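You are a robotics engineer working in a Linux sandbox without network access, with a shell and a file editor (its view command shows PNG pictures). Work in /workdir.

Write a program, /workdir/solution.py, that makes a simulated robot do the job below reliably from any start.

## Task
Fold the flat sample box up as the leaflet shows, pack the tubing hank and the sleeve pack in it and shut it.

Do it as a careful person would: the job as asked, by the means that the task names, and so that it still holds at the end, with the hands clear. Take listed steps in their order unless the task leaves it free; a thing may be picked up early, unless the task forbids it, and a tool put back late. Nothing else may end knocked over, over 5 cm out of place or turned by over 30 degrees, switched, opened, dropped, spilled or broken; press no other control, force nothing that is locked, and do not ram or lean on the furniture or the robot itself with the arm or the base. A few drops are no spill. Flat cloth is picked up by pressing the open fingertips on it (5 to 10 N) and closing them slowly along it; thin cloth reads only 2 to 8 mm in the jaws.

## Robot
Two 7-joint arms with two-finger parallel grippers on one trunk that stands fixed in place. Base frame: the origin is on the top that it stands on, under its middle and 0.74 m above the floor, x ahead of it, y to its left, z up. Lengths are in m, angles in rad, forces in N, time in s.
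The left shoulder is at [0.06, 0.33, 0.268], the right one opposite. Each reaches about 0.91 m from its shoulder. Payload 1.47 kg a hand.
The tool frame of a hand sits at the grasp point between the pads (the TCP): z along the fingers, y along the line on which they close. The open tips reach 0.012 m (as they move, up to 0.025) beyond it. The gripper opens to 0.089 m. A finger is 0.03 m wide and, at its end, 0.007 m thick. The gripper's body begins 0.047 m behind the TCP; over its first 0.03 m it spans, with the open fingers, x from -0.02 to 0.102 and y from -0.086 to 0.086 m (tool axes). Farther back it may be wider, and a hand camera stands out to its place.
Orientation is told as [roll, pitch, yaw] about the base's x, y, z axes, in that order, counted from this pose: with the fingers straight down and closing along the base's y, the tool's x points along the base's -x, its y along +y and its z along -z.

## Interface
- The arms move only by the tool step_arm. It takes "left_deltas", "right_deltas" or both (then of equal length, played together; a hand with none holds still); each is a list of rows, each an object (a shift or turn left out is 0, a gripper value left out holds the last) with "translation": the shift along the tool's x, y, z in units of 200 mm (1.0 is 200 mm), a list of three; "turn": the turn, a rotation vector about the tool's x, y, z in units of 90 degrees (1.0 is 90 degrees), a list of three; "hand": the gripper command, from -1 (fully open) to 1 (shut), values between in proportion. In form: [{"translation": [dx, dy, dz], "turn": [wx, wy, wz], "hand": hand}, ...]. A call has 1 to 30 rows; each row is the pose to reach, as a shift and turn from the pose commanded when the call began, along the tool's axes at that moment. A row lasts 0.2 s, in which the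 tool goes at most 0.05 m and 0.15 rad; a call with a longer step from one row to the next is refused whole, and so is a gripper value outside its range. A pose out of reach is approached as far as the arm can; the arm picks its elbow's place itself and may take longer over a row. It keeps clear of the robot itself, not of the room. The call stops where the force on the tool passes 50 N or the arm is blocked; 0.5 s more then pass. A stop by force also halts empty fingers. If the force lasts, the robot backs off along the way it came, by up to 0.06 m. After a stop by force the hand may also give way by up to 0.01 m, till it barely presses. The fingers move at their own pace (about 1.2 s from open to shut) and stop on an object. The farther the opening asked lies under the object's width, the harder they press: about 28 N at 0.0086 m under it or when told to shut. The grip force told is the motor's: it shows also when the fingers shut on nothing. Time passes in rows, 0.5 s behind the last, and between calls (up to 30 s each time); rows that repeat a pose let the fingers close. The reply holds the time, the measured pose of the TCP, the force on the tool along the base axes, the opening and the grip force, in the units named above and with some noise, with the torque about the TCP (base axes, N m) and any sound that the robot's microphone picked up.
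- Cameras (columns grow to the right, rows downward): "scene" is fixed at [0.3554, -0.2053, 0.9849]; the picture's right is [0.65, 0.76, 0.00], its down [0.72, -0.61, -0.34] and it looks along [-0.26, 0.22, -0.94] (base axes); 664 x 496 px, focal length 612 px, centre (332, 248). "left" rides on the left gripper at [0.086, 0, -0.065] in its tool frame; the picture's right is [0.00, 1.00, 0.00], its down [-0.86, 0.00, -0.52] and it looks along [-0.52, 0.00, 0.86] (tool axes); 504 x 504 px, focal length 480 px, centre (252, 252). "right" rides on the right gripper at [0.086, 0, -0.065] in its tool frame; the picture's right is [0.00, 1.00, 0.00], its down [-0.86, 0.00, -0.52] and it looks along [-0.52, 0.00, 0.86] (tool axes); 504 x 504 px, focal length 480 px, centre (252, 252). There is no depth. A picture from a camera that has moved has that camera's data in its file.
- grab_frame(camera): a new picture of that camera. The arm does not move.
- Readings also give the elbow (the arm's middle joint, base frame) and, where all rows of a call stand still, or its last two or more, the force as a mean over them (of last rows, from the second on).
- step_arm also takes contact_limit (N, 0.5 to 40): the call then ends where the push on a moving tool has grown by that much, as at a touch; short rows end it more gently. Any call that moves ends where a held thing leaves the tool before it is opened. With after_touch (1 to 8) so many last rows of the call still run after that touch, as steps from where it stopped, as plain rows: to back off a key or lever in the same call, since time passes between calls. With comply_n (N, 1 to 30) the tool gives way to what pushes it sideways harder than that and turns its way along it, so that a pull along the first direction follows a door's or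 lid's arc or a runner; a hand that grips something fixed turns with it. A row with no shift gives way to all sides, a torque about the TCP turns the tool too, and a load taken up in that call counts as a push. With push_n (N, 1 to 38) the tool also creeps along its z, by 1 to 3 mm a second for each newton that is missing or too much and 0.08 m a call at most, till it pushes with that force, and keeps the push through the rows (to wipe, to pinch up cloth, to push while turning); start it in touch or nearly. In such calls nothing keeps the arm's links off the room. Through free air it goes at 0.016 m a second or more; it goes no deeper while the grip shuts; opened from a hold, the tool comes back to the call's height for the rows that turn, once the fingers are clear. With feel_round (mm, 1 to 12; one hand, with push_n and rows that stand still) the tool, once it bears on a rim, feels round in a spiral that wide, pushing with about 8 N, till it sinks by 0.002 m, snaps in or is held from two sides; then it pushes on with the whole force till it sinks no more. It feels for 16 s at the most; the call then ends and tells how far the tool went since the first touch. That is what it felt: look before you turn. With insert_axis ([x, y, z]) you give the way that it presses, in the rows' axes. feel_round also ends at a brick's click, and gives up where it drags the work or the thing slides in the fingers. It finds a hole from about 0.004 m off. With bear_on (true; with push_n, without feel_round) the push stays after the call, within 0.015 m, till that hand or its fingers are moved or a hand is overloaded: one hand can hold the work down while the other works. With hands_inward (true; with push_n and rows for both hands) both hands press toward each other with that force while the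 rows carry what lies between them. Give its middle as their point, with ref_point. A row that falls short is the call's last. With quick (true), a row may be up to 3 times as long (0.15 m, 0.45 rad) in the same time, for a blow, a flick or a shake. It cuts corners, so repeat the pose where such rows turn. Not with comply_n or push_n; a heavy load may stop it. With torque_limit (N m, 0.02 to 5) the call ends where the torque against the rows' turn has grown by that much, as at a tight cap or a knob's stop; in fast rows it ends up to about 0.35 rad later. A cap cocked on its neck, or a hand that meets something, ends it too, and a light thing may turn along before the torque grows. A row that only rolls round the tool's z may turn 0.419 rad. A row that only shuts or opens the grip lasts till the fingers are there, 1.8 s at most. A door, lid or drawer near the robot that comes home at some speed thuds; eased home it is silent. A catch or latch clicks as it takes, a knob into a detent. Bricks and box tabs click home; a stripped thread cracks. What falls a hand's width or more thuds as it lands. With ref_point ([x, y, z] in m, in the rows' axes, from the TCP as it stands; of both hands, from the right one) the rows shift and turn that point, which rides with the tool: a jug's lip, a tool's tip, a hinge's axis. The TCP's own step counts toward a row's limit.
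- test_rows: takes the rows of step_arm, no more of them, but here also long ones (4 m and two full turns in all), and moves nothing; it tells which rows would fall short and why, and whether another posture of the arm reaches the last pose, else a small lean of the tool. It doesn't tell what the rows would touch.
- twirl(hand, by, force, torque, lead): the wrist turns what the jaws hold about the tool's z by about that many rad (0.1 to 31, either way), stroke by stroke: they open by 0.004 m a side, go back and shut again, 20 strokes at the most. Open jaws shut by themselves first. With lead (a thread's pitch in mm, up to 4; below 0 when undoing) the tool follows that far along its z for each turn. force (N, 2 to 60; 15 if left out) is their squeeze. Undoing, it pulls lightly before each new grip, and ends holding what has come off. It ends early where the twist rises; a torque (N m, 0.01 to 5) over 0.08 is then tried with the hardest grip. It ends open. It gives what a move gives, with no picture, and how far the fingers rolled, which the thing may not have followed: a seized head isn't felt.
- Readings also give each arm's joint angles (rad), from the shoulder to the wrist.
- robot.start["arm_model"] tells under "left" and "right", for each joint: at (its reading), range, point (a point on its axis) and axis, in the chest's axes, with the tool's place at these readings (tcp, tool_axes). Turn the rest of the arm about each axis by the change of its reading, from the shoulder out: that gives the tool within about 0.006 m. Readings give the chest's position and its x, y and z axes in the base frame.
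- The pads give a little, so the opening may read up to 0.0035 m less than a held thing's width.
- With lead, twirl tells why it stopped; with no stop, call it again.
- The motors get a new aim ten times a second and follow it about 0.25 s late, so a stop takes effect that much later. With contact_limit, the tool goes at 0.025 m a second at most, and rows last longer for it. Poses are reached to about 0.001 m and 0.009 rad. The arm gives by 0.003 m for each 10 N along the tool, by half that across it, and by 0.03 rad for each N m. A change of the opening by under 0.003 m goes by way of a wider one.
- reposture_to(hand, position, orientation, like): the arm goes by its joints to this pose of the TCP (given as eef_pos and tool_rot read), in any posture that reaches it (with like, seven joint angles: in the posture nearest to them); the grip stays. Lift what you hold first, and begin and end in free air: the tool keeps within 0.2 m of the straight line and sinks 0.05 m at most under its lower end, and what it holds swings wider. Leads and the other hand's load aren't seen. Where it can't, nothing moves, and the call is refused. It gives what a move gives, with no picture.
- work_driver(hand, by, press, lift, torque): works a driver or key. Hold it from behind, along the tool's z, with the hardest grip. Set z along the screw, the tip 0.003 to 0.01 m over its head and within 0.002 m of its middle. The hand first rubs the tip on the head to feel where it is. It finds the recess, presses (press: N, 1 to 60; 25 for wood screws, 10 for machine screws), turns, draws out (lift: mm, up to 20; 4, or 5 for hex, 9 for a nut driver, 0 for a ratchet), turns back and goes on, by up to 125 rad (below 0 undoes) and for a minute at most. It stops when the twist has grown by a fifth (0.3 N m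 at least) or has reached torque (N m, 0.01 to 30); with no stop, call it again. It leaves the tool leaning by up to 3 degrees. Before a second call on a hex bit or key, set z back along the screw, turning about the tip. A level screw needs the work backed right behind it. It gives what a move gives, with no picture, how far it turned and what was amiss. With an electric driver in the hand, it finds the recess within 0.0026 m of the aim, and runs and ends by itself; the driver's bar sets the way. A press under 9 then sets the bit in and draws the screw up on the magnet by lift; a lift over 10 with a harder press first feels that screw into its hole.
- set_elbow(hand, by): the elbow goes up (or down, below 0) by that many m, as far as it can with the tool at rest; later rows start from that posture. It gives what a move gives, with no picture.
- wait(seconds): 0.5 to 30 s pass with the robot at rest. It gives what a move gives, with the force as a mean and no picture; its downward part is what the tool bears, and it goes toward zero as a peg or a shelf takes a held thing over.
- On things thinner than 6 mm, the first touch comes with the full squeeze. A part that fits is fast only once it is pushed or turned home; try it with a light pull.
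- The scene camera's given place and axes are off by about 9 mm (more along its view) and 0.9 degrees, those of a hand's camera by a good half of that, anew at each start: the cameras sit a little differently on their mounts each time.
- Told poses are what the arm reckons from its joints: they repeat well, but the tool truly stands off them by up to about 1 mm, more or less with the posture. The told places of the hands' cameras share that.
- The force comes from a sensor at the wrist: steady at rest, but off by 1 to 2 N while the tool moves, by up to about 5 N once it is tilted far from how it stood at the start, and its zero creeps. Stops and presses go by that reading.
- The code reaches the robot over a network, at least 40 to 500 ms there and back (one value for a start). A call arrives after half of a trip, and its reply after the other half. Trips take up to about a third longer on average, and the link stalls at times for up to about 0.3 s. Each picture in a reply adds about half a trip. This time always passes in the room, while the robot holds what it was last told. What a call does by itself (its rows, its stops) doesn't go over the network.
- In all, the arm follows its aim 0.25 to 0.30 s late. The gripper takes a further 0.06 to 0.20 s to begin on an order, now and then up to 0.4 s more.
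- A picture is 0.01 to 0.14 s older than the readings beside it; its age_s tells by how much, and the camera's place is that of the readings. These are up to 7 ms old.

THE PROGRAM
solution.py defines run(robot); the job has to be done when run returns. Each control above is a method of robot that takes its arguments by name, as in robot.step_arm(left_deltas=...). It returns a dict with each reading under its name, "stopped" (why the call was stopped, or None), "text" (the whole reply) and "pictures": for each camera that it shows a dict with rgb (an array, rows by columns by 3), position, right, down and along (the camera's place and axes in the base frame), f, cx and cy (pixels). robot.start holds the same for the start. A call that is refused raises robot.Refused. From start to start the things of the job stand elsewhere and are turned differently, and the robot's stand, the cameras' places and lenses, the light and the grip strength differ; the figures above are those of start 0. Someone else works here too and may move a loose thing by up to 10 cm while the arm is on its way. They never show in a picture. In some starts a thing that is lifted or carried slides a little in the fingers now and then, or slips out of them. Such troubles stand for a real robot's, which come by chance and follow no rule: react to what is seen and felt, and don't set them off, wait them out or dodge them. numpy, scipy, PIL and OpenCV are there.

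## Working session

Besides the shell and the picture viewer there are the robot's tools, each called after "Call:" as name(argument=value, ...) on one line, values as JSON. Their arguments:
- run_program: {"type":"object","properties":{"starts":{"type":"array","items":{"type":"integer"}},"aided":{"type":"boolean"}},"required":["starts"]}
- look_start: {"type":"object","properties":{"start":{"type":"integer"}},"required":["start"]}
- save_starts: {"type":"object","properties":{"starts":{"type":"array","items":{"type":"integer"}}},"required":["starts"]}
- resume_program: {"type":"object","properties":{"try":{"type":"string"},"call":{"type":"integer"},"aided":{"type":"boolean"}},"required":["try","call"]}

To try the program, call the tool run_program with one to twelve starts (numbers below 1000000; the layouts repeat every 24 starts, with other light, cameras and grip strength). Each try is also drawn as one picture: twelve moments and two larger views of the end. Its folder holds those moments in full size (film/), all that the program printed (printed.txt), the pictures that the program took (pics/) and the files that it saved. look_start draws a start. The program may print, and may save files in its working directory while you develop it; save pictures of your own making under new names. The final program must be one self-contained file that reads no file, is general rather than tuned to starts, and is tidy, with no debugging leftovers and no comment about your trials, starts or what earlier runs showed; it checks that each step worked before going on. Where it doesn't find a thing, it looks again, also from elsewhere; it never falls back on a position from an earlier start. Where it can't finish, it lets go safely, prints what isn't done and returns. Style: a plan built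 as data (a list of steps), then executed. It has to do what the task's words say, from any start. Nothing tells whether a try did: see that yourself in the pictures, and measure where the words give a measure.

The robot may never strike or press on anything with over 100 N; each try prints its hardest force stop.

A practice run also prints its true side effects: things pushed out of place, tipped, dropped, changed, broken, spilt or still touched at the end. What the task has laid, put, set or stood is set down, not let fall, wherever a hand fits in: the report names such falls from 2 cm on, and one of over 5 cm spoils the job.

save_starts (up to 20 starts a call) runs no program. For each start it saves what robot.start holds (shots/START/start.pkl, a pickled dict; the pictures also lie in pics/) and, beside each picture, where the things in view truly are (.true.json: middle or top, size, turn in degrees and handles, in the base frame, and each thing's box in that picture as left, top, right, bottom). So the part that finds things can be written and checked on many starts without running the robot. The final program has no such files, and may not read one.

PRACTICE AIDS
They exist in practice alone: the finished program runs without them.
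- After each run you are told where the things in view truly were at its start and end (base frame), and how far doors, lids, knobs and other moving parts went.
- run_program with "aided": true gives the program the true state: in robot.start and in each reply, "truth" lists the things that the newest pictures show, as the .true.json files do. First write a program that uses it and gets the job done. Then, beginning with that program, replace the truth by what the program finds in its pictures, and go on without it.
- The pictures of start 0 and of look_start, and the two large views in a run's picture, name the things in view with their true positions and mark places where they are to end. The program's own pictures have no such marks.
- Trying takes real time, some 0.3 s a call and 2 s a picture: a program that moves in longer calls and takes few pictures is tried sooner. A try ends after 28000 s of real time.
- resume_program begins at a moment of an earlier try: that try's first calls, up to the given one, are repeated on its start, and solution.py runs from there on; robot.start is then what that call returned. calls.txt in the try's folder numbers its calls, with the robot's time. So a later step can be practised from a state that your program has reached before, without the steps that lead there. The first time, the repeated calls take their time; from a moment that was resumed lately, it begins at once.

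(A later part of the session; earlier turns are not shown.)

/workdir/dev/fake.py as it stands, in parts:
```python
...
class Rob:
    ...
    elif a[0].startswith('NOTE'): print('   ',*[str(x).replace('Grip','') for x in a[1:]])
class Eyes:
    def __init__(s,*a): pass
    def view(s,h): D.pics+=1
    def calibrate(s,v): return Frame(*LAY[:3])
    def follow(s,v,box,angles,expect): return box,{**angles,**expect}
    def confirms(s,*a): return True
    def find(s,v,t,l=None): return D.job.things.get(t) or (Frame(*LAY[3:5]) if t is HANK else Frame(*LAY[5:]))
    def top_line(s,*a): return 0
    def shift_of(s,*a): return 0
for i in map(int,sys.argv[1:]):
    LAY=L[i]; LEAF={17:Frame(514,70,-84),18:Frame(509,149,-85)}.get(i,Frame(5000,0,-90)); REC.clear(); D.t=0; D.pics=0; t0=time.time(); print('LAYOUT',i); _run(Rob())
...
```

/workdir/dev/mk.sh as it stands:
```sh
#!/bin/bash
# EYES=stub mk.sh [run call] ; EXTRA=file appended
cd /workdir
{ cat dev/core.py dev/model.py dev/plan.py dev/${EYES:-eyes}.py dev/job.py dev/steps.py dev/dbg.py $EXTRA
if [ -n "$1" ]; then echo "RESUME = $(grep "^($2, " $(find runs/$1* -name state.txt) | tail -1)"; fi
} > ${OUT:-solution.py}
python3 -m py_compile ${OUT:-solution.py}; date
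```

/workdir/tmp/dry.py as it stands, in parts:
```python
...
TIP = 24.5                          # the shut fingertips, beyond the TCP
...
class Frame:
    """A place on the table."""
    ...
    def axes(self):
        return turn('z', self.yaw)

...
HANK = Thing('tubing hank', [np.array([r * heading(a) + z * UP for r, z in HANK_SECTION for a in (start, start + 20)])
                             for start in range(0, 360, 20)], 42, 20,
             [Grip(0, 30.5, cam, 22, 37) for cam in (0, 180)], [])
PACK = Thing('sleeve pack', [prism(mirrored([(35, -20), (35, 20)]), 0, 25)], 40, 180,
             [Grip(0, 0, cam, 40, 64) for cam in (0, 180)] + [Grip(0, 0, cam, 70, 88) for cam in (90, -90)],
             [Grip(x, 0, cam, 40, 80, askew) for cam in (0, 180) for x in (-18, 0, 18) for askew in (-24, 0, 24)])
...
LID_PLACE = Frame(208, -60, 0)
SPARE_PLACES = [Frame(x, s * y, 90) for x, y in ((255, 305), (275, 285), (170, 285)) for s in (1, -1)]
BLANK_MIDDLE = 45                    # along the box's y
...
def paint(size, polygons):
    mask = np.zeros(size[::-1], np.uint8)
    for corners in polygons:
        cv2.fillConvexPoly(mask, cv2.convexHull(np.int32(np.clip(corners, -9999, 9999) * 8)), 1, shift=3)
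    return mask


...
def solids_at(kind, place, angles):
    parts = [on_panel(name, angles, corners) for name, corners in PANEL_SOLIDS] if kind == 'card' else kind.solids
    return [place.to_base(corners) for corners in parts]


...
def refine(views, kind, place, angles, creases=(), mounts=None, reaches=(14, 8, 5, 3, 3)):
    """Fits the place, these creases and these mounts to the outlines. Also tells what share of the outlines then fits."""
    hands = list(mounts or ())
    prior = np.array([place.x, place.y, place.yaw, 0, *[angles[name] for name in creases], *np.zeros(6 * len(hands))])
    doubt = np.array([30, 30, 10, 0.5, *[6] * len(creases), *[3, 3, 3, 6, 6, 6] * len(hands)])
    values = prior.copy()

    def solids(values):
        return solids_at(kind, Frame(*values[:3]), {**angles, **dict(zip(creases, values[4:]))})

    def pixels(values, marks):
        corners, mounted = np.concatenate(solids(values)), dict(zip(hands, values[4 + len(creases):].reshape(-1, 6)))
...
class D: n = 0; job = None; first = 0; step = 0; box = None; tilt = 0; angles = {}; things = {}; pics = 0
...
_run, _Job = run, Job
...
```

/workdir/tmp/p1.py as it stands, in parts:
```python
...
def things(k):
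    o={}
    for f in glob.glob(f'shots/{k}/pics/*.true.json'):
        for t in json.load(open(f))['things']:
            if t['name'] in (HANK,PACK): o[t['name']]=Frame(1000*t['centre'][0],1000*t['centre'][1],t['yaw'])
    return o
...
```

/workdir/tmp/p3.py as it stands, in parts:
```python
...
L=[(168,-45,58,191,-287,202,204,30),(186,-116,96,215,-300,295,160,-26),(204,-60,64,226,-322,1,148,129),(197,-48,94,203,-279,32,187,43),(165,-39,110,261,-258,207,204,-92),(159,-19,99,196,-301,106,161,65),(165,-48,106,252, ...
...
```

```bash
cd /workdir; bash dev/sum.sh 076 | cut -c1-900; grep -h "FIND\|CONFIRM\|hold\|calib" runs/076_start{5,7}/log.txt | cut -c1-160; tail -12 runs/076_start7/log.txt | cut -c1-200
```

```text
076_start10 |su |puasslpa#22 |puasslpa#46 |mobo#69 (-4,5,-1) |mobo#85 (-5,4,-1) |forisi#101 RBE-35RFE-35RS88 |folesi#127 LBE-32LFE-32LS86 |foea#152 RBE89RFE89(2,0,-0) |foea#171 LBE89LFE90 |mobo#190 #203 NOTE CRASH UFuncTypeError(<ufunc 'add'>, 'same_kind', dtype('float64'), dtype('int64'), 2) [('look', 968 | refused 0 END ['418s'] 
076_start17 |su |puasslpa#22 |mobo#45 (-7,3,-7) |mobo#60 (-5,1,-3) |mobo#75 (-9,-2,-9) |mobo#93 (-6,2,-14) |mobo#109 (-5,5,-11) |mobo#124 (-2,2,-4) |forisi#139 RBE-33RFE-33RS86 |folesi#165 LBE-32LFE-32LS86 |foea#191 RBE90RFE90 |foea#210 LBE89LFE90 |mobo#229 #242 NOTE CRASH UFuncTypeError(<ufunc 'add'>, 'same_kind', dtype('float64'), dtype('int64'), 2) [('look', 968 | refused 0 END ['467s'] 
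076_start20 |su |puasslpa#22 |mobo#45 (-8,-3,-2) |mobo#61 |forisi#77 RBE-34RFE-34RS86 |folesi#103 LBE-29LFE-29LS85 |foea#130 RBE89RFE89 |foea#149 LBE90LFE89 |mobo#168 #181 NOTE CRASH UFuncTypeError(<ufunc 'add'>, 'same_kind', dtype('float64'), dtype('int64'), 2) [('look', 968 | refused 0 END ['342s'] 
/076_start5 |su |puasslpa#22 |mobo#45 (-2,11,2) |mobo#62 (-0,4,1) |forisi#78 RBE-34RFE-34RS88 |folesi#103 LBE-32LFE-32LS87 |foea#130 RBE90RFE89 |foea#149 LBE89LFE89 |mobo#168 #181 NOTE CRASH UFuncTypeError(<ufunc 'add'>, 'same_kind', dtype('float64'), dtype('int64'), 2) [('look', 968 | refused 0 END ['391s'] 
/076_start7 |su |puasslpa#22 |mobo#45 (-3,7,-2) |forisi#63 RBE-34RFE-34RS87 |folesi#88 LBE-31LFE-31LS86 |foea#115 RBE89RFE89 |foea#134 LBE90LFE90 |mobo#153 #166 NOTE CRASH UFuncTypeError(<ufunc 'add'>, 'same_kind', dtype('float64'), dtype('int64'), 2) [('look', 968 | refused 0 END ['319s'] 
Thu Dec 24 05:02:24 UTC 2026
NOTE calib 0.98 {'left': array([-4.2,  0.6, -4.8, -2. , -0.5, -0.9]), 'right': array([-0.9,  3.6,  5.8,  6.9, -3.8,  8.3])}
   FIND tubing hank [ 197.2 -301.6    2.1] (196, -301, 9, -92.0, 0) 
   FIND sleeve pack [ 106.2  160.1 -115.5] (106, 161, 13, 65.0, 0) 
   FIND sleeve pack [106.6 160.   64.4] (106, 161, 13, 65.0, 0) 
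   FIND sleeve pack [105.8 160.5  64.8] (106, 161, 13, 65.0, 0) 
NOTE hold 344 [0. 0. 1.] 69.9
NOTE hold 344 [0. 0. 1.] 69.9
NOTE calib 0.97 {'left': array([-2.1, -2.9,  2.4,  4.7, -1. , -1.6]), 'right': array([-0.7,  5.5, -0.3,  3.2, -3.2, -3.5])}
   FIND tubing hank [ 184.7 -273.6   -4. ] (185, -273, 9, -148.0, 0) 
   FIND sleeve pack [218.1 217.9  33.1] (218, 220, 13, 33.0, 0) 
   FIND sleeve pack [216.8 218.8  33.3] (218, 220, 13, 33.0, 0) 
   FIND sleeve pack [217.  218.1  33.5] (218, 220, 13, 33.0, 0) 
NOTE hold 385 [0. 0. 1.] 70.0
NOTE hold 385 [0. 1. 1.] 70.0
#155 300s | l [280.1 -63.9 265.6] e[0. 0. 0.] F[0.6 -0.2 0.5] g88.7
#156 302s | r [-81.5 0.2 139.5] e[0. 0. 0.] F[0.8 -0.3 -1.6] g28.0
#158 304s | r [-81.4 -0.2 60.7] e[0.1 -0.2 0.7] F[0.4 -0.1 -1.9] g28.0
#159 306s | r [-81.1 -0.5 14.6] e[0.4 -0.5 0.6] F[0.6 -0.1 -1.5] g28.0
#160 308s | r [-81. -0.4 14.5] e[0.5 -0.4 0.5] F[0.8 -0.1 -1.6] g2.7
#161 310s | r [-80.4 -0.2 14.9] e[1.1 -0.2 0.9] F[0.4 0.3 -1.6] g2.7
#162 312s | r [-80.4 -0.2 14.8] e[1.1 -0.2 0.8] F[0.4 0.4 -1.7] g28.0
#163 314s | r [-80.2 0.2 140.6] e[0.2 0.3 0.6] F[0.7 0.3 -1.6] g28.0
#164 315s | r [-48.1 -116.7 265.6] e[0. 0. 0.] F[0.4 0. -1.6] g28.0
#165 317s | l [108.4 83. 265.7] e[0. 0. 0.] F[0.2 0.7 0.5] g88.7
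#166 319s | r [-48.1 -116.7 265.5] e[-0. -0. -0.1] F[0.3 -0. -1.7] g88.7
NOTE CRASH UFuncTypeError(<ufunc 'add'>, 'same_kind', dtype('float64'), dtype('int64'), 2) [('look', 968), ('follow', 1361), ('follow', 738), ('refine', 681)]
```

```bash
cd /workdir; grep -n "FIND\|carry" runs/076_start10/log.txt | cut -c1-150; python3 - <<'P'
def sub(f, a, b):
    s=open(f).read(); assert s.count(a)==1,(f,a,s.count(a)); open(f,'w').write(s.replace(a,b))
sub('dev/eyes.py',"*np.zeros(6 * len(hands))])","*np.zeros(6 * len(hands))], float)")
sub('dev/plan.py',"(275, 285)","(275, 297)")
F='dev/fake.py'
sub(F,"class Eyes:\n","class Blind:\n")
sub(F,"for i in map(int,sys.argv[1:]):","""if not os.environ.get('SEE'): Eyes=Blind
else:
    W=dict()
    def grab(self,camera):
        a=D.job.arms.aim[camera]; R=a.axes@np.array([[0,1,0],[-.857,0,-.515],[-.515,0,.857]]).T; eye=a.tip+a.axes@[86,0,-65-TIP]
        im=np.zeros((504,504,3),np.uint8)+np.uint8((150,145,115)); pr=lambda P:(lambda l:480*l[:,:2]/np.maximum(l[:,2:],5)+251.5)((P-eye)@R)
        for k,pl,c in (('card',W['box'],(150,115,75)),(HANK,W[HANK],(20,110,45)),(PACK,W[PACK],(25,45,130))):
            if k=='card' or W['angles'].get('lid',0)<80: im[paint((504,504),[pr(s) for s in solids_at(k,pl,W['angles'])])>0]=c
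        return {'pictures':{camera:dict(rgb=im,position=eye/1000,right=R[:,0],down=R[:,1],along=R[:,2],f=480,cx=252,cy=252)}}
    Rob.grab_frame=grab
    _look=_Job.look; _sd=_Job.set_down; _ca=_Job.carry; _mb=_Job.move_box
    def look(s,e): W['angles']={**W['angles'],**e}; _look(s,e)
    def carry(s,t,*a): _ca(s,t,*a); W[t]=s.things[t]
    def move_box(s,g): _mb(s,g); W['box']=s.box
    _Job.look=look; _Job.carry=carry; _Job.move_box=move_box; Eyes.shift_of=lambda *a:0
for i in map(int,sys.argv[1:]):
    if os.environ.get('SEE'): W.update({'box':Frame(*L[i][:3]),HANK:Frame(*L[i][3:5]),PACK:Frame(*L[i][5:]),'angles':{}})""")
P
OUT=tmp/dry.py bash dev/mk.sh; (SEE=1 python3 dev/fake.py 10 > tmp/a.txt 2>&1 & SEE=1 python3 dev/fake.py 17 > tmp/b.txt 2>&1; wait); grep -v leeway tmp/a.txt tmp/b.txt | cut -c1-200 | tail -30
```

```text
15:   FIND tubing hank [ 256.7 -315.9   -0.6] (257, -316, 9, 44.0, 0) 
16:   FIND sleeve pack [ 23.7 103.4  80.9] (23, 104, 13, -99.0, 0) 
22:   FIND sleeve pack [ 22.8 103.3  81.4] (23, 104, 13, -99.0, 0) 
23:NOTE carry left Grip(x=18, y=0, cam=0, width=40, opening=80, askew=24) 0 81 90 17
26:   FIND sleeve pack [ 25.9 101.8  80.9] (23, 104, 13, -99.0, 0) 
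44:   FIND sleeve pack [276.  273.3  89.5] (275, 278, 13, -90.0, 0) 
48:   FIND sleeve pack [275.2 276.9  89.7] (275, 278, 13, -90.0, 0) 
49:NOTE carry left Grip(x=0, y=0, cam=90, width=70, opening=88, askew=0) 10 270 270 17
52:   FIND sleeve pack [274.9 276.6  89.7] (275, 278, 13, -90.0, 0) 
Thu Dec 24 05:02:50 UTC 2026
tmp/a.txt:LAYOUT 10
tmp/a.txt:    1.0 {'left': array([ 0.1, -0.1,  0.1, -0.4, -0. ,  0.3]), 'right': array([ 0. , -0.2,  0.2, -0.5, -0.1, -0.2])}
tmp/a.txt:    left (x=18, y=0, cam=0, width=40, opening=80, askew=24) 0 81 90 17
tmp/a.txt:    right (x=0, y=30.5, cam=0, width=22, opening=37, askew=0) 10 -1 -50 64
tmp/a.txt:    left (x=0, y=0, cam=90, width=70, opening=88, askew=0) 10 270 90 150
tmp/a.txt:The box is folded, packed and shut.
tmp/a.txt:  sim 648 pics 0 cpu 36
tmp/b.txt:LAYOUT 17
tmp/b.txt:    1.0 {'left': array([-0.1,  0.1,  0.1,  0.1,  0.3,  0.2]), 'right': array([-0. ,  0.3,  0.1,  0.4,  0.2,  0. ])}
tmp/b.txt:    right (x=0, y=0, cam=180, width=40, opening=64, askew=0) -15 166 90 17
tmp/b.txt:    left (x=0, y=30.5, cam=0, width=22, opening=37, askew=0) -15 239 -90 150
tmp/b.txt:    right (x=0, y=0, cam=90, width=70, opening=88, askew=0) 10 270 90 64
tmp/b.txt:The box is folded, packed and shut.
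tmp/b.txt:  sim 714 pics 0 cpu 45
```

```bash
cd /workdir && bash dev/mk.sh && wc -l solution.py dev/*.py && cat dev/job.py && cat dev/steps.py
```

```text
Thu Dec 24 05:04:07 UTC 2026
  1388 solution.py
   118 dev/base.py
    10 dev/c1.py
    64 dev/chk.py
   284 dev/core.py
   264 dev/core_old.py
    81 dev/dbg.py
    44 dev/dbg_old.py
    16 dev/e1.py
    28 dev/e2.py
     9 dev/e3.py
    12 dev/e4.py
   266 dev/eyes.py
    62 dev/fake.py
   318 dev/fold.py
   318 dev/fold_old.py
   318 dev/fold_old2.py
   478 dev/job.py
    26 dev/kin.py
    46 dev/lib1.py
    75 dev/model.py
     9 dev/mont.py
    12 dev/ortho.py
   154 dev/plan.py
   109 dev/plan_old.py
     9 dev/s1.py
    50 dev/steps.py
    18 dev/stub.py
    51 dev/x1.py
    16 dev/x10.py
    13 dev/x11.py
    12 dev/x12.py
     8 dev/x13.py
    10 dev/x14.py
    22 dev/x15.py
    37 dev/x16.py
    13 dev/x17.py
    17 dev/x18.py
   101 dev/x19.py
    22 dev/x2.py
    93 dev/x20.py
    19 dev/x21.py
    27 dev/x3.py
    32 dev/x4.py
    15 dev/x5.py
    15 dev/x6.py
    27 dev/x7.py
    24 dev/x8.py
    29 dev/x9.py
    26 dev/y1.py
  5215 total


# ---------------------------------------------------------------- the job

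@dataclass(frozen=True)
class Hold:
    """Shut fingers that hold the box down at a point of it, pushing a little toward azimuth brace."""
    hand: str
    x: float
    y: float
    axes: np.ndarray
    brace: float
    z: float = 3

    def tip(self, above=0):
        return [self.x, self.y, self.z + finger_drop(self.axes) + above]


@dataclass(frozen=True)
class Crease:
    """A crease at distance hinge toward azimuth az, its panel's length, and where along it and how turned the fingers work."""
    panel: str
    hand: str
    az: float
    hinge: float
    length: float
    along: float
    twist: float


@dataclass(frozen=True)
class Step:
    """What to do, where the box must lie for it, and the angles of the creases that show that it worked."""
    name: str
    act: object
    args: tuple = ()
    place: Frame = None
    angles: dict = field(default_factory=dict)


HANDLES = {'inner wall': ('right', -10, -60.5, 0), 'left side': ('right', -81.5, 0, -90), 'right side': ('left', 81.5, 0, -90)}
# Shutting: back wall, lid, the rear fingertip's distance from the lid's crease, the tool's lean, mm per row, rows to wait
SWEEP = [*[(back, 0, 92, 0, 12, 0) for back in range(17, 89, 6)], *[(89, lid, 95, 0, 10, 0) for lid in range(2, 36, 6)]]
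TUCK = [*[(89, lid, 95, 0, 5, 0) for lid in (40, 45, 50, 55)], (90, 60, 85, -6, 5, 0), (90, 68, 70, -10, 5, 3),
        (90, 69, 55, -6, 3, 4), (90, 69, 43, -3, 3, 4), (90, 76, 41, -3.5, 2, 4), (90, 82, 41, -1.5, 2, 4), (90, 87, 43, 2, 2, 0),
        (90, 86, 62, 3, 4, 2), (90, 87, 95, 3, 5, 0), (90, 91, 95, 3, 1.5, 3)]


class Job:
    def __init__(self, robot):
        self.robot = robot
        self.arms = Arms(robot)
        self.eyes = Eyes(robot, self.arms)
        self.box = None
        self.angles = {name: 0 for name in PANELS if name != 'floor'}
        self.things = {}
        self.packed = set()
        self.shunned = set()
        D.job = self  # DEV

    # ---- carrying out a step

    def carry_out(self, step):
        for _ in range(4):
            if step.place:
                self.prepare(step)
            if self.attempt(step.act, *step.args, expect=step.angles) and self.shows(step.angles):
                return
        raise Failed('four attempts did not do it')

    def attempt(self, act, *args, expect=None):
        """Does one thing, withdraws the hands and looks. Tells whether nothing went amiss."""
        log('ACT', act.__name__, *[getattr(a, 'panel', getattr(a, 'name', '')) for a in args])  # DEV
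        worked = True
        try:
            act(self, *args)
        except (Failed, self.robot.Refused) as why:
            print(f'{act.__name__}: {why}')
            log('NOTE', act.__name__, str(why)[:150])  # DEV
            worked = False
        self.withdraw()
        if self.box:
            self.look(expect or {})
        return worked

    def shows(self, angles):
        return all(abs(self.angles[name] - angle) < 14 for name, angle in angles.items())

    def prepare(self, step):
        """Gets loose things out of the way and the box to its place."""
        for _ in range(14):
            area = work_area(self.box, self.angles, step.place)
            in_the_way = [thing for thing, place in self.things.items()
                          if thing not in self.packed and thing not in step.args and in_area(area, thing, place)]
            if in_the_way:
                self.attempt(Job.put_aside, in_the_way[0])
            elif not self.box.near(step.place, 8, 4):
                self.attempt(Job.move_box, step.place)
            else:
                return
        raise Failed('the box could not be brought to where the hands can work on it')

    # ---- moving about and looking

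    def go(self, hand, *ways, **options):
        return self.arms.go({hand: list(ways)}, **options)

    def at(self, tip, axes, **options):
        return self.box.way(tip, axes, **options)

    def cruise(self, way):
        """That pose, high enough over the box to swing about."""
        z = max(140, box_points(self.angles)[:, 2].max() + 75, way.tip[2])
        return replace(way, tip=np.array([*way.tip[:2], z]), step=40, wait=0)

    def set_gaps(self, gaps):
        changes = {hand: [replace(self.arms.aim[hand], gap=gap, wait=0)] for hand, gap in gaps.items() if gap != self.arms.order[hand]}
        if changes:
            self.arms.go(changes)

    def travel(self, ways):
        """Swings the hands to these poses, each as soon as the other is out of its way. A hand with none waits aside."""
        waiting = {hand: ways.get(hand, ASIDE[hand]) for hand in HANDS}
        for attempt in range(4):
            for hand in sorted(waiting, key=lambda hand: -apart(waiting[hand], self.arms.aim[OTHER[hand]])):
                aim, way = self.arms.aim[hand], waiting[hand]
                try:
                    if np.linalg.norm(aim.tip - way.tip) > 5 or np.abs(aim.axes - way.axes).max() > 0.05:
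                        self.arms.swing(hand, way)
                    del waiting[hand]
                except self.robot.Refused as why:
                    log('NOTE refused', hand, str(why)[:120])  # DEV
                    if attempt:
                        self.go(hand, Way(aim.tip + [35, 0, 30] + SHOULDER[hand] * [0, 0.05, 0], attitude(azimuth(aim.axes[:, 0]))))
            if not waiting:
                return
        raise Failed('the arms found no way there')

    def approach(self, ways):
        """Brings the hands over their places of work and makes sure that the box still lies as it was seen."""
        self.set_gaps({hand: way.gap for hand, way in ways.items()})
        self.travel({hand: self.cruise(way) for hand, way in ways.items()})
        if not self.eyes.confirms(self.eyes.view(next(iter(ways))), self.box, self.angles):
            raise Failed('the box is no longer where it was seen')

    def lower(self, paths):
        if not self.arms.go(paths, contact_limit=10):
            raise Failed('the fingers came down on something')

    def withdraw(self):
        """Lets go, takes the strain off fingers that press without dragging the card, and lifts the hands."""
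        arms = self.arms
        self.set_gaps({hand: min(arms.gap(hand) + 14, FULL_GAP) for hand in HANDS if arms.holds(hand)})
        eased = {hand: Way(arms.measured(hand).tip + UP, arms.aim[hand].axes, step=4) for hand in HANDS}
        high = {hand: self.cruise(way) for hand, way in eased.items()}
        paths = {hand: [way, way.shifted(20 * UP, step=15), high[hand].shifted(
                     max(0, 35 - apart(*high.values())) * heading(azimuth(way.tip - eased[OTHER[hand]].tip)))]
                 for hand, way in eased.items() if way.tip[2] < high[hand].tip[2] - 5}
        if paths:
            arms.go(paths)

    def views(self, ways):
        self.travel(ways)
        self.set_gaps(dict.fromkeys(ways, FULL_GAP))
        return [self.eyes.view(hand) for hand in ways]

    def note_things(self, views):
        for thing in THINGS:
            place = self.eyes.find(views, thing, self.things.get(thing))
            if place:
                self.things[thing] = place

    def survey(self):
        """Finds the blank and the things, and learns from views all round how the cameras sit on the hands."""
        views = self.views(ASIDE)
        for ways in (*ACROSS, AT_BOX):
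            views += self.views(ways)
        self.box = self.eyes.calibrate(views)
        if not self.box:
            raise Failed('the blank is nowhere to be seen')
        self.note_things(views)
        for thing in set(THINGS) - set(self.things):
            self.seek(thing)

    def look(self, expect):
        views = []
        for ways in (AT_BOX, *ACROSS, ASIDE):
            views += self.views(ways)
            seen = self.eyes.follow(views, self.box, self.angles, expect)
            if seen:
                self.box, self.angles = seen
                self.note_things(views)
                return
        raise Failed('the box is nowhere to be seen')

    def seek(self, thing):
        """Looks for a thing near where it was last seen, from one place after another, and at last for it anywhere."""
        last, views, place = self.things.get(thing), [], None
        side = 'right' if last and last.y < 0 else 'left'
        for ways in ({side: ASIDE[side]}, AT_BOX, ASIDE, FARTHER_OUT, *ACROSS):
            if not place:
                views += self.views(ways)
                place = last and self.eyes.find(views[-len(ways):], thing, last)
        place = place or self.eyes.find(views, thing)
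        if not place:
            raise Failed(f'the {thing.name} is nowhere to be seen')
        self.things[thing] = place
        return place

    # ---- moving the box

    def move_box(self, goal):
        walls = [panel for panel in HANDLES if self.angles[panel] > 75]
        if walls:
            self.slide_box(*HANDLES[walls[0]], goal)
        else:
            self.drag_blank(goal)

    def drag_blank(self, goal):
        paths, end = plan_drag(self.box, goal)
        self.approach({hand: replace(path[0], gap=0) for hand, path in paths.items()})
        self.arms.go({hand: [path[0].shifted(45 * UP)] for hand, path in paths.items()})
        self.lower({hand: [path[0].shifted(4 * UP, wait=2)] for hand, path in paths.items()})
        for hand in HANDS:
            self.arms.tare(hand)
        self.arms.go({hand: [path[0].shifted(-UP, step=2, wait=1)] for hand, path in paths.items()})
        self.arms.press(dict.fromkeys(HANDS, 7 * UP))
        self.box = end
        self.arms.go({hand: [way.shifted(self.arms.aim[hand].tip - path[0].tip) for way in path] for hand, path in paths.items()})

    def slide_box(self, hand, x, y, cam, goal):
        """Pinches a standing wall and slides the box by it."""
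        start, axes = self.box, attitude(cam)
        self.approach({hand: self.at([x, y, 14], axes, gap=28)})
        self.go(hand, self.at([x, y, 60], axes))
        self.lower({hand: [self.at([x, y, 14], axes)]})
        self.go(hand, self.at([x, y, 14], axes, gap=0))
        if self.arms.gap(hand) < 1:
            raise Failed('the fingers missed the wall')
        self.box = goal
        self.go(hand, *[start.toward(goal, t).way([x, y, 14], axes, step=12) for t in np.linspace(0, 1, 10)], holding=True)
        self.go(hand, self.at([x, y, 14], axes, gap=28))

    # ---- folding

    def begin(self, hand, way, hold, newtons=33, brace=8):
        """Brings one hand over its work and holds the box down with the other."""
        self.approach({hand: way, hold.hand: self.at(hold.tip(), hold.axes, gap=0)})
        self.go(hold.hand, self.at(hold.tip(45), hold.axes))
        self.lower({hold.hand: [self.at(hold.tip(4), hold.axes, wait=2)]})
        self.arms.tare(hold.hand)
        self.go(hold.hand, self.at(hold.tip(-3), hold.axes, step=2, wait=1))
        self.arms.press({hold.hand: newtons * UP - brace * heading(self.box.yaw + hold.brace)})

    def beside(self, crease):
        """Gives waypoints by the fingers' distance from the crease and their height over the table."""
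        out, axes = heading(crease.az), attitude(crease.az + crease.twist)
        offset = out * (crease.hinge + finger_reach(axes, out)) + heading(crease.az + 90) * crease.along
        return lambda u, z, **options: self.at(offset + out * u + UP * z, axes, gap=0, **options)

    def lift_edge(self, crease, clear=7, push=16):
        """Bears on the edge of a flat panel and takes it up by friction, till its crease is broken."""
        hand, length, at, outward = crease.hand, crease.length, self.beside(crease), heading(self.box.yaw + crease.az)
        self.go(hand, at(length + clear, 70), at(length + clear, 8), at(length + clear, 2.5, step=3, wait=2))
        self.arms.tare(hand)
        self.go(hand, at(length + 7, 2.5, step=8), at(length + 7, -1, step=1), at(length + 3, -1, step=4))
        on_table = self.arms.aim[hand].tip[0] < TABLE_REACH - 10
        if not on_table:
            self.go(hand, at(length + 3, -4, step=0.75, wait=2))
            on_table = self.arms.force(hand)[2] > 5
        z = -1 if on_table else -4   # beyond the table's edge the card droops
        self.go(hand, at(length + 3, z, step=3), at(length - 2, z, step=2, wait=2))
        self.arms.press({hand: push * outward + 3 * on_table * UP, OTHER[hand]: (7 + 1.6 * push) * UP - push / 2 * outward})
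        start = self.arms.aim[hand]
        self.go(hand, *[start.shifted(length * ((cos(a) - 1) * outward + sin(a) * UP), step=4) for a in range(3, 52, 3)])
        if np.linalg.norm(self.arms.force(hand)) < 1.8:
            raise Failed('the finger slid off the edge')

    def get_behind(self, crease, lifted):
        at, length = self.beside(crease), crease.length
        away = [at(length * cos(50) + 4, length * sin(50) + 3, step=5), at(length + 7, length * sin(50) + 3, step=15)]
        self.go(crease.hand, *(away if lifted else [at(length + 7, 70)]), at(length + 7, 5, step=20))

    def push_over(self, crease, angle):
        """Pushes a panel that stands up a little over to that angle, from where it springs back part of the way."""
        hand, length, at, arm = crease.hand, crease.length, self.beside(crease), 0.8 * crease.length
        ways = [at(length - 2, 5, step=10)]
        for a in range(25, 91, 13):
            ways.append(at(length * cos(a) + 1.5 * sin(a) - 4 + a / 30, np.clip(length * sin(a) - 9, 5, arm), step=8))
        for a in np.arange(angle, 95, -9)[::-1]:
            ways.append(at(arm * cos(a) + 1.5 * sin(a) - 1.5, 1.5 + arm * sin(a) - 1.5 * cos(a), step=6 if a < 140 else 1))
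        self.go(hand, *ways[:-1], replace(ways[-1], wait=4))
        if np.linalg.norm(self.arms.force(hand)) < 2:
            raise Failed('the finger slid off the panel')
        self.go(hand, at(5, arm + 3, step=15), at(length - 5, arm + 3, step=15), at(length, 70))

    def fold(self, crease, hold, angle):
        self.begin(crease.hand, self.beside(crease)(crease.length + 7, 0), hold)
        flat = self.angles[crease.panel] < 15
        if flat:
            self.lift_edge(crease)
        holder = self.arms.aim[hold.hand]
        self.go(hold.hand, holder.shifted((self.arms.measured(hold.hand).tip - holder.tip) / 2, step=3))
        self.get_behind(crease, flat)
        self.push_over(crease, angle)

    def fold_ears(self, side, hold):
        """Sweeps both ears of a standing side round to its inner face, then sets the side upright again."""
        hand, axes = OTHER[hold.hand], attitude(90 - 90 * side)

        def at(end, a, z=5.5, step=15, wait=0):
            normal = np.array([side * cos(a), end * sin(a), 0])
            return self.at(np.array([side * 81.5, end * 60.7, z]) + 28 * np.array([-side * sin(a), end * cos(a), 0])
                           + normal * (1.5 + finger_reach(axes, normal)), axes, step=step, gap=0, wait=wait)

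        self.begin(hand, at(1, -62), hold, 17, 4)
        for end in (1, -1):
            self.go(hand, at(end, -62, 65, 40), *[at(end, a) for a in range(-62, 180, 15)], at(end, 180, step=5, wait=3),
                    *[at(end, a) for a in (150, 120, 90, 70)], at(end, 70, 65, 30))
        self.go(hand, *[self.at([side * x, 0, z], axes, step=step, wait=wait) for x, z, step, wait in (
            (120, 65, 40, 0), (120, 33, 40, 0), (108, 33, 10, 0), (96.5, 33, 3, 5), (106, 33, 3, 0), (115, 70, 40, 0))])

    def raise_front_wall(self, top, wall, hold):
        """Bends the wall's top over first, so that it gives way there later, then lifts the wall by that fold."""
        self.begin(top.hand, self.beside(top)(top.length + 7, 0), hold)
        flat = self.angles[top.panel] < 15
        if flat:
            self.lift_edge(top)
        if self.angles[wall.panel] < 15:
            if self.angles[top.panel] < 40:
                self.get_behind(top, flat)
                self.push_over(top, 115)
            self.lift_edge(wall, clear=32)
        else:
            self.go(wall.hand, self.beside(wall)(70, 70), self.beside(wall)(70, 12), self.beside(wall)(25, 12, step=8))
        at = self.beside(wall)
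        self.go(wall.hand, at(2, 30, step=3, wait=2), at(50, 30, step=12), at(60, 60))

    def roll_in(self, hold, gap=29):
        """Takes the front wall between the open jaws, stands it up, pinches the inner wall down and presses its tabs home."""
        def astride(y, z, lean, **options):
            middle = np.array([-10, y + gap / 2 * cos(lean), z + gap / 2 * sin(lean)])
            return self.at(middle, attitude(0, lean, -90), gap=gap, **options)

        def at(y, z, **options):
            return self.at([-10, y, z], attitude(0), **options)

        self.begin('right', astride(-150, 50, 55), hold)
        self.arms.sounds = ''
        if self.angles['inner wall'] < 80:
            self.go('right', astride(-150, 50, 55), astride(-135, 28, 55), astride(-110, 26, 55, step=10), astride(-67, 27, 55, step=4, wait=2))
            self.go('right', *[astride(y, z, lean, step=2) for y, z, lean in ((-66.5, 24, 42), (-66, 20, 33), (-65.5, 15, 15), (-66, 14, 0))])
            self.go('right', astride(-67, 9, 0, step=1.5), astride(-67, 2, 0, step=1.5, wait=2))
            for opening, y in ((19, -57.5), (12, -60), (6, -60.5), (0, -60.5)):
                self.go('right', at(y, 3.5, gap=opening, step=1.5, wait=4))
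            seated = self.arms.gap('right') < 12
            self.box = self.box.moved(y=self.box.to_local(self.arms.measured('right').tip)[1] + 61)
            self.go('right', at(-61, 3.5, gap=36 if seated else FULL_GAP))
            self.go('right', at(-61, 80, step=12))
            if not seated:
                raise Failed('the inner wall did not go down')
        self.go('right', at(-58, 80), at(-58, 60, gap=0, wait=3), at(-58, 47, step=4, wait=2), at(-58, 35, step=1, wait=4), at(-58, 70, step=10))
        if 'click' not in self.arms.sounds:
            raise Failed('the tabs did not click home')

    def lift_lid(self, hold):
        """Pinches the standing flap and lifts the lid by it, so that a finger fits behind the lid afterwards."""
        def on_flap(back, up=9, pull=0, **options):
            return self.at(on_panel('lid', {'back wall': back}, [39, 220.5 + pull, up]), attitude(0, min(back, 36), -90), **options)

        rest = max(0, round(self.angles['back wall'] + 0.75 * self.angles['lid']))
        self.begin('left', on_flap(rest, 60, 4, gap=36), hold, 22, 0)
        self.go('left', on_flap(rest, 60, 4), on_flap(rest, 9, 4, step=15), on_flap(rest, gap=0, step=1, wait=4))
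        if not self.arms.holds('left'):
            raise Failed('the fingers missed the flap')
        self.go('left', *[on_flap(a, pull=min(2.5, a / 4), step=10) for a in range(rest + 2, 58, 4)], on_flap(58, pull=2.5, step=5, wait=5))
        self.go('left', *[on_flap(a, step=15) for a in range(56, 23, -4)], on_flap(24, 9, 3, gap=36, step=1, wait=4), on_flap(24, 55, 3, step=15))

    def raise_back_wall(self, hold):
        """Gets a finger behind the lid and sweeps it up with the back wall."""
        def behind(back, lid, step):
            axes, angles = attitude(90, 20, 90), {'back wall': back, 'lid': lid}
            if back + lid < 70:
                edge = on_panel('lid', angles, [58, 222, 0])
                corner = edge + min(25, (edge[2] - 3 - 31 * sin(20)) / cos(20)) * axes[:, 2]
            else:
                corner = on_panel('lid', angles, [58, 197, 0])
            return self.at(corner + 15.5 * axes[:, 0], axes, step=step, gap=0)

        first, outward = max(7, round(self.angles['back wall']) - 5), heading(self.box.yaw + 90)
        start = behind(first, 0, 40).shifted(24 * outward)
        self.begin('left', start, hold, 22, 0)
        self.go('left', start, *[behind(a, 0, 12) for a in range(first, 90, 5)], behind(90, 0, 12), replace(behind(90, 6, 8), wait=3),
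                *[behind(a, 0, 20) for a in range(90, 24, -10)], behind(30, 0, 20).shifted(30 * outward))

    def shut_lid(self, hold, gap=76):
        """With the jaws open across the lid, the rear finger folds it down while the front one tucks the flap in."""
        def astride(back, lid, along, lean, step=40, wait=0):
            axes, angles = attitude(180, lean, 90), {'back wall': back, 'lid': lid}
            if back + lid + lean < 90:
                rear = on_panel('lid', angles, [10, 222, 0]) + (118 - along) * axes[:, 2]
            else:
                rear = on_panel('lid', angles, [10, 103 + along, 0])
            return self.at(rear - gap / 2 * axes[:, 1] + shortening(gap) * axes[:, 2], axes, gap=gap, step=step, wait=wait)

        back, lid = self.angles['back wall'] - 8, max(0, self.angles['lid'] - 8)
        start = astride(back, lid, 92, 0).shifted(8 * heading(self.box.yaw + 90))
        self.begin('left', start, hold, 27, 2)
        self.go('left', start, *[astride(row[0], max(lid, row[1]), *row[2:]) for row in SWEEP if row[0] > back + 2])
        if not self.go('left', *[astride(*row) for row in TUCK], contact_limit=16):
            raise Failed('the lid caught on something')

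    # ---- the things

    def obstacles(self, thing):
        box = self.box.to_base(box_points(self.angles))
        others = [place.to_base(other.points()) for other, place in self.things.items() if other is not thing]
        return cKDTree(np.concatenate([box[box[:, 2] > 5], *others]))

    def floor_under(self, place):
        return 3 * bool((np.abs(self.box.to_local([place.x, place.y, 0])[:2]) < (80, 62)).all())

    def put_aside(self, thing):
        source = self.seek(thing)
        spare = [place for place in SPARE_PLACES if not any(place.near(at, 105) for other, at in self.things.items() if other is not thing)]
        for side, grips in itertools.product((1, -1), (thing.grips, thing.awkward_grips)):
            for place in [place for place in spare if side * place.y * source.y >= 0]:
                plan = plan_carry(thing.turned(source), [place.moved(yaw=a) for a in (0, 180)], grips, self.obstacles(thing), self.shunned)
                if plan:
                    return self.carry(thing, *plan)
        raise Failed(f'no hand can take the {thing.name}')

    def pack(self, thing, x, y, yaws):
        goals = [self.box.moved(x, y, yaw) for yaw in yaws]
        plan = plan_carry(thing.turned(self.seek(thing)), goals, thing.grips, self.obstacles(thing), self.shunned)
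        if not plan:
            self.put_aside(thing)
            raise Failed(f'the {thing.name} had to be laid where a hand can take it to the box')
        self.carry(thing, *plan)
        self.withdraw()
        place = self.eyes.find(self.views(AT_BOX), thing, goals[0])
        if not place or not place.near(goals[0], 12):
            raise Failed(f'the {thing.name} does not lie in its place in the box')
        self.packed.add(thing)

    def carry(self, thing, hand, grip, lean, source, goal, clear):
        log('NOTE carry', hand, grip, lean, round(source.yaw), round(goal.yaw), round(clear))  # DEV
        self.set_gaps({hand: grip.opening})
        self.shunned.add((hand, grip, lean))   # till the arm has shown that it can take this pose
        self.travel({hand: self.cruise(grip.way(source, lean))})
        seen = self.eyes.find([self.eyes.view(hand)], thing, source)
        if not seen or not seen.near(source, 12):
            raise Failed(f'the {thing.name} is no longer where it was seen')
        source = replace(source, x=seen.x, y=seen.y)
        taken = grip.way(source, lean, self.floor_under(source))
        self.go(hand, taken.shifted(50 * UP))
        self.lower({hand: [replace(taken, wait=1)]})
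        self.shunned.clear()
        self.go(hand, replace(taken, gap=grip.width - 8))
        if abs(self.arms.gap(hand) - grip.width + 1) > 5:
            raise Failed(f'the fingers did not get the {thing.name}')
        line = self.eyes.top_line(hand, thing)
        laid = replace(grip, askew=0).way(goal, lean, self.floor_under(goal))
        arc = round_shoulder(hand, taken.shifted(clear * UP), laid.shifted(clear * UP))
        for leg, way_back in (([replace(arc[0], step=10, wait=3)], []), (arc, arc[::-1])):
            self.go(hand, *leg, holding=True)
            if not self.arms.holds(hand):
                raise Failed(f'the {thing.name} slipped out of the fingers')
            if self.eyes.shift_of(hand, thing, line) > 30:
                self.set_down(hand, grip, [way.shifted(20 * UP) for way in way_back], taken)
                raise Failed(f'the {thing.name} slid in the fingers')
        self.set_down(hand, grip, [], laid)
        self.things[thing] = goal

    def set_down(self, hand, grip, ways, place):
        self.go(hand, *ways, replace(place, tip=np.array([*place.tip[:2], min(self.arms.aim[hand].tip[2], place.tip[2] + 55)]), step=15), holding=True)
        self.go(hand, place.shifted(0.5 * UP, wait=1), holding=True, contact_limit=6)
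        self.set_gaps({hand: grip.width + 9})


# ---------------------------------------------------------------- the plan

ON_FLOOR_LEFT = Hold('right', -26, 20, attitude(205, 30, 205), 0)
ON_FLOOR_RIGHT = Hold('left', 26, 20, attitude(-25, 30, -25), 180)
ON_FLOOR_BACK = Hold('left', 5, 26, attitude(60, 32, 60), -90)
ON_FLOOR_FRONT = Hold('right', 34, -8, attitude(-90, 20, -90), 90)
ON_LID_RIGHT = Hold('right', 26, 172, attitude(0, 28, 0), 180)
ON_LID_LEFT = Hold('left', -26, 172, attitude(180, 28, 180), 0)
ON_LID_FRONT = Hold('right', 39, 130, attitude(0, 28, -90), 90)
ON_SIDE_TOP = Hold('right', 92.7, -30, attitude(0, 28, 0), 180, z=29)

PLAN = [
    Step('find the blank, the hank and the pack', Job.survey),
    Step('raise the right side', Job.fold, (Crease('right side', 'left', 0, 81.5, 39, 20, -15), ON_FLOOR_LEFT, 164),
         SIDES_PLACE, {'right side': 87}),
    Step('raise the left side', Job.fold, (Crease('left side', 'right', 180, 81.5, 39, -20, 15), ON_FLOOR_RIGHT, 164),
         SIDES_PLACE, {'left side': 87}),
    Step('fold the right ears in', Job.fold_ears, (1, ON_FLOOR_LEFT), SIDES_PLACE, {'right front ear': 90, 'right back ear': 90}),
    Step('fold the left ears in', Job.fold_ears, (-1, ON_FLOOR_RIGHT), SIDES_PLACE, {'left front ear': 90, 'left back ear': 90}),
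    Step('raise the front wall', Job.raise_front_wall,
         (Crease('wall top', 'right', -90, 103.2, 43.3, 0, 15), Crease('front wall', 'right', -90, 64, 40.7, 0, 15), ON_FLOOR_BACK),
         FRONT_PLACE, {'front wall': 41, 'wall top': 52}),
    Step('roll the inner wall in', Job.roll_in, (ON_FLOOR_BACK,), FRONT_PLACE, {'front wall': 89, 'wall top': 84, 'inner wall': 95}),
    Step('fold the left wing', Job.fold, (Crease('left wing', 'left', 180, 77, 30, -172, -15), ON_LID_RIGHT, 174),
         LID_PLACE, {'left wing': 92}),
    Step('fold the flap', Job.fold, (Crease('flap', 'left', 90, 221, 30.5, -39, -15), ON_LID_FRONT, 131), LID_PLACE, {'flap': 66}),
    Step('fold the right wing', Job.fold, (Crease('right wing', 'right', 0, 77, 30, 172, 15), ON_LID_LEFT, 177),
         LID_PLACE, {'right wing': 92}),
    Step('lift the lid off the table', Job.lift_lid, (ON_FLOOR_FRONT,), LID_PLACE, {'back wall': 22}),
    Step('raise the back wall', Job.raise_back_wall, (ON_FLOOR_FRONT,), LID_PLACE, {'back wall': 38}),
    Step('pack the tubing hank', Job.pack, (HANK, -25, 2, (-90, -50, -130, 90)), LID_PLACE),
    Step('pack the sleeve pack', Job.pack, (PACK, 44, 2, (90, -90)), LID_PLACE),
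    Step('shut the lid', Job.shut_lid, (ON_SIDE_TOP,), LID_PLACE, {'back wall': 89, 'lid': 92, 'flap': 88}),
]


def run(robot):
    job = Job(robot)
    for index, step in enumerate(PLAN):
        if index < D.first: continue  # DEV
        D.step = index  # DEV
        try:
            job.carry_out(step)
        except (Failed, robot.Refused) as why:
            print(f'Stopped, as {why}. Not done: ' + '; '.join(rest.name for rest in PLAN[index:]) + '.')
            log('NOTE STOPPED', step.name, why)  # DEV
            return
    print('The box is folded, packed and shut.')
```

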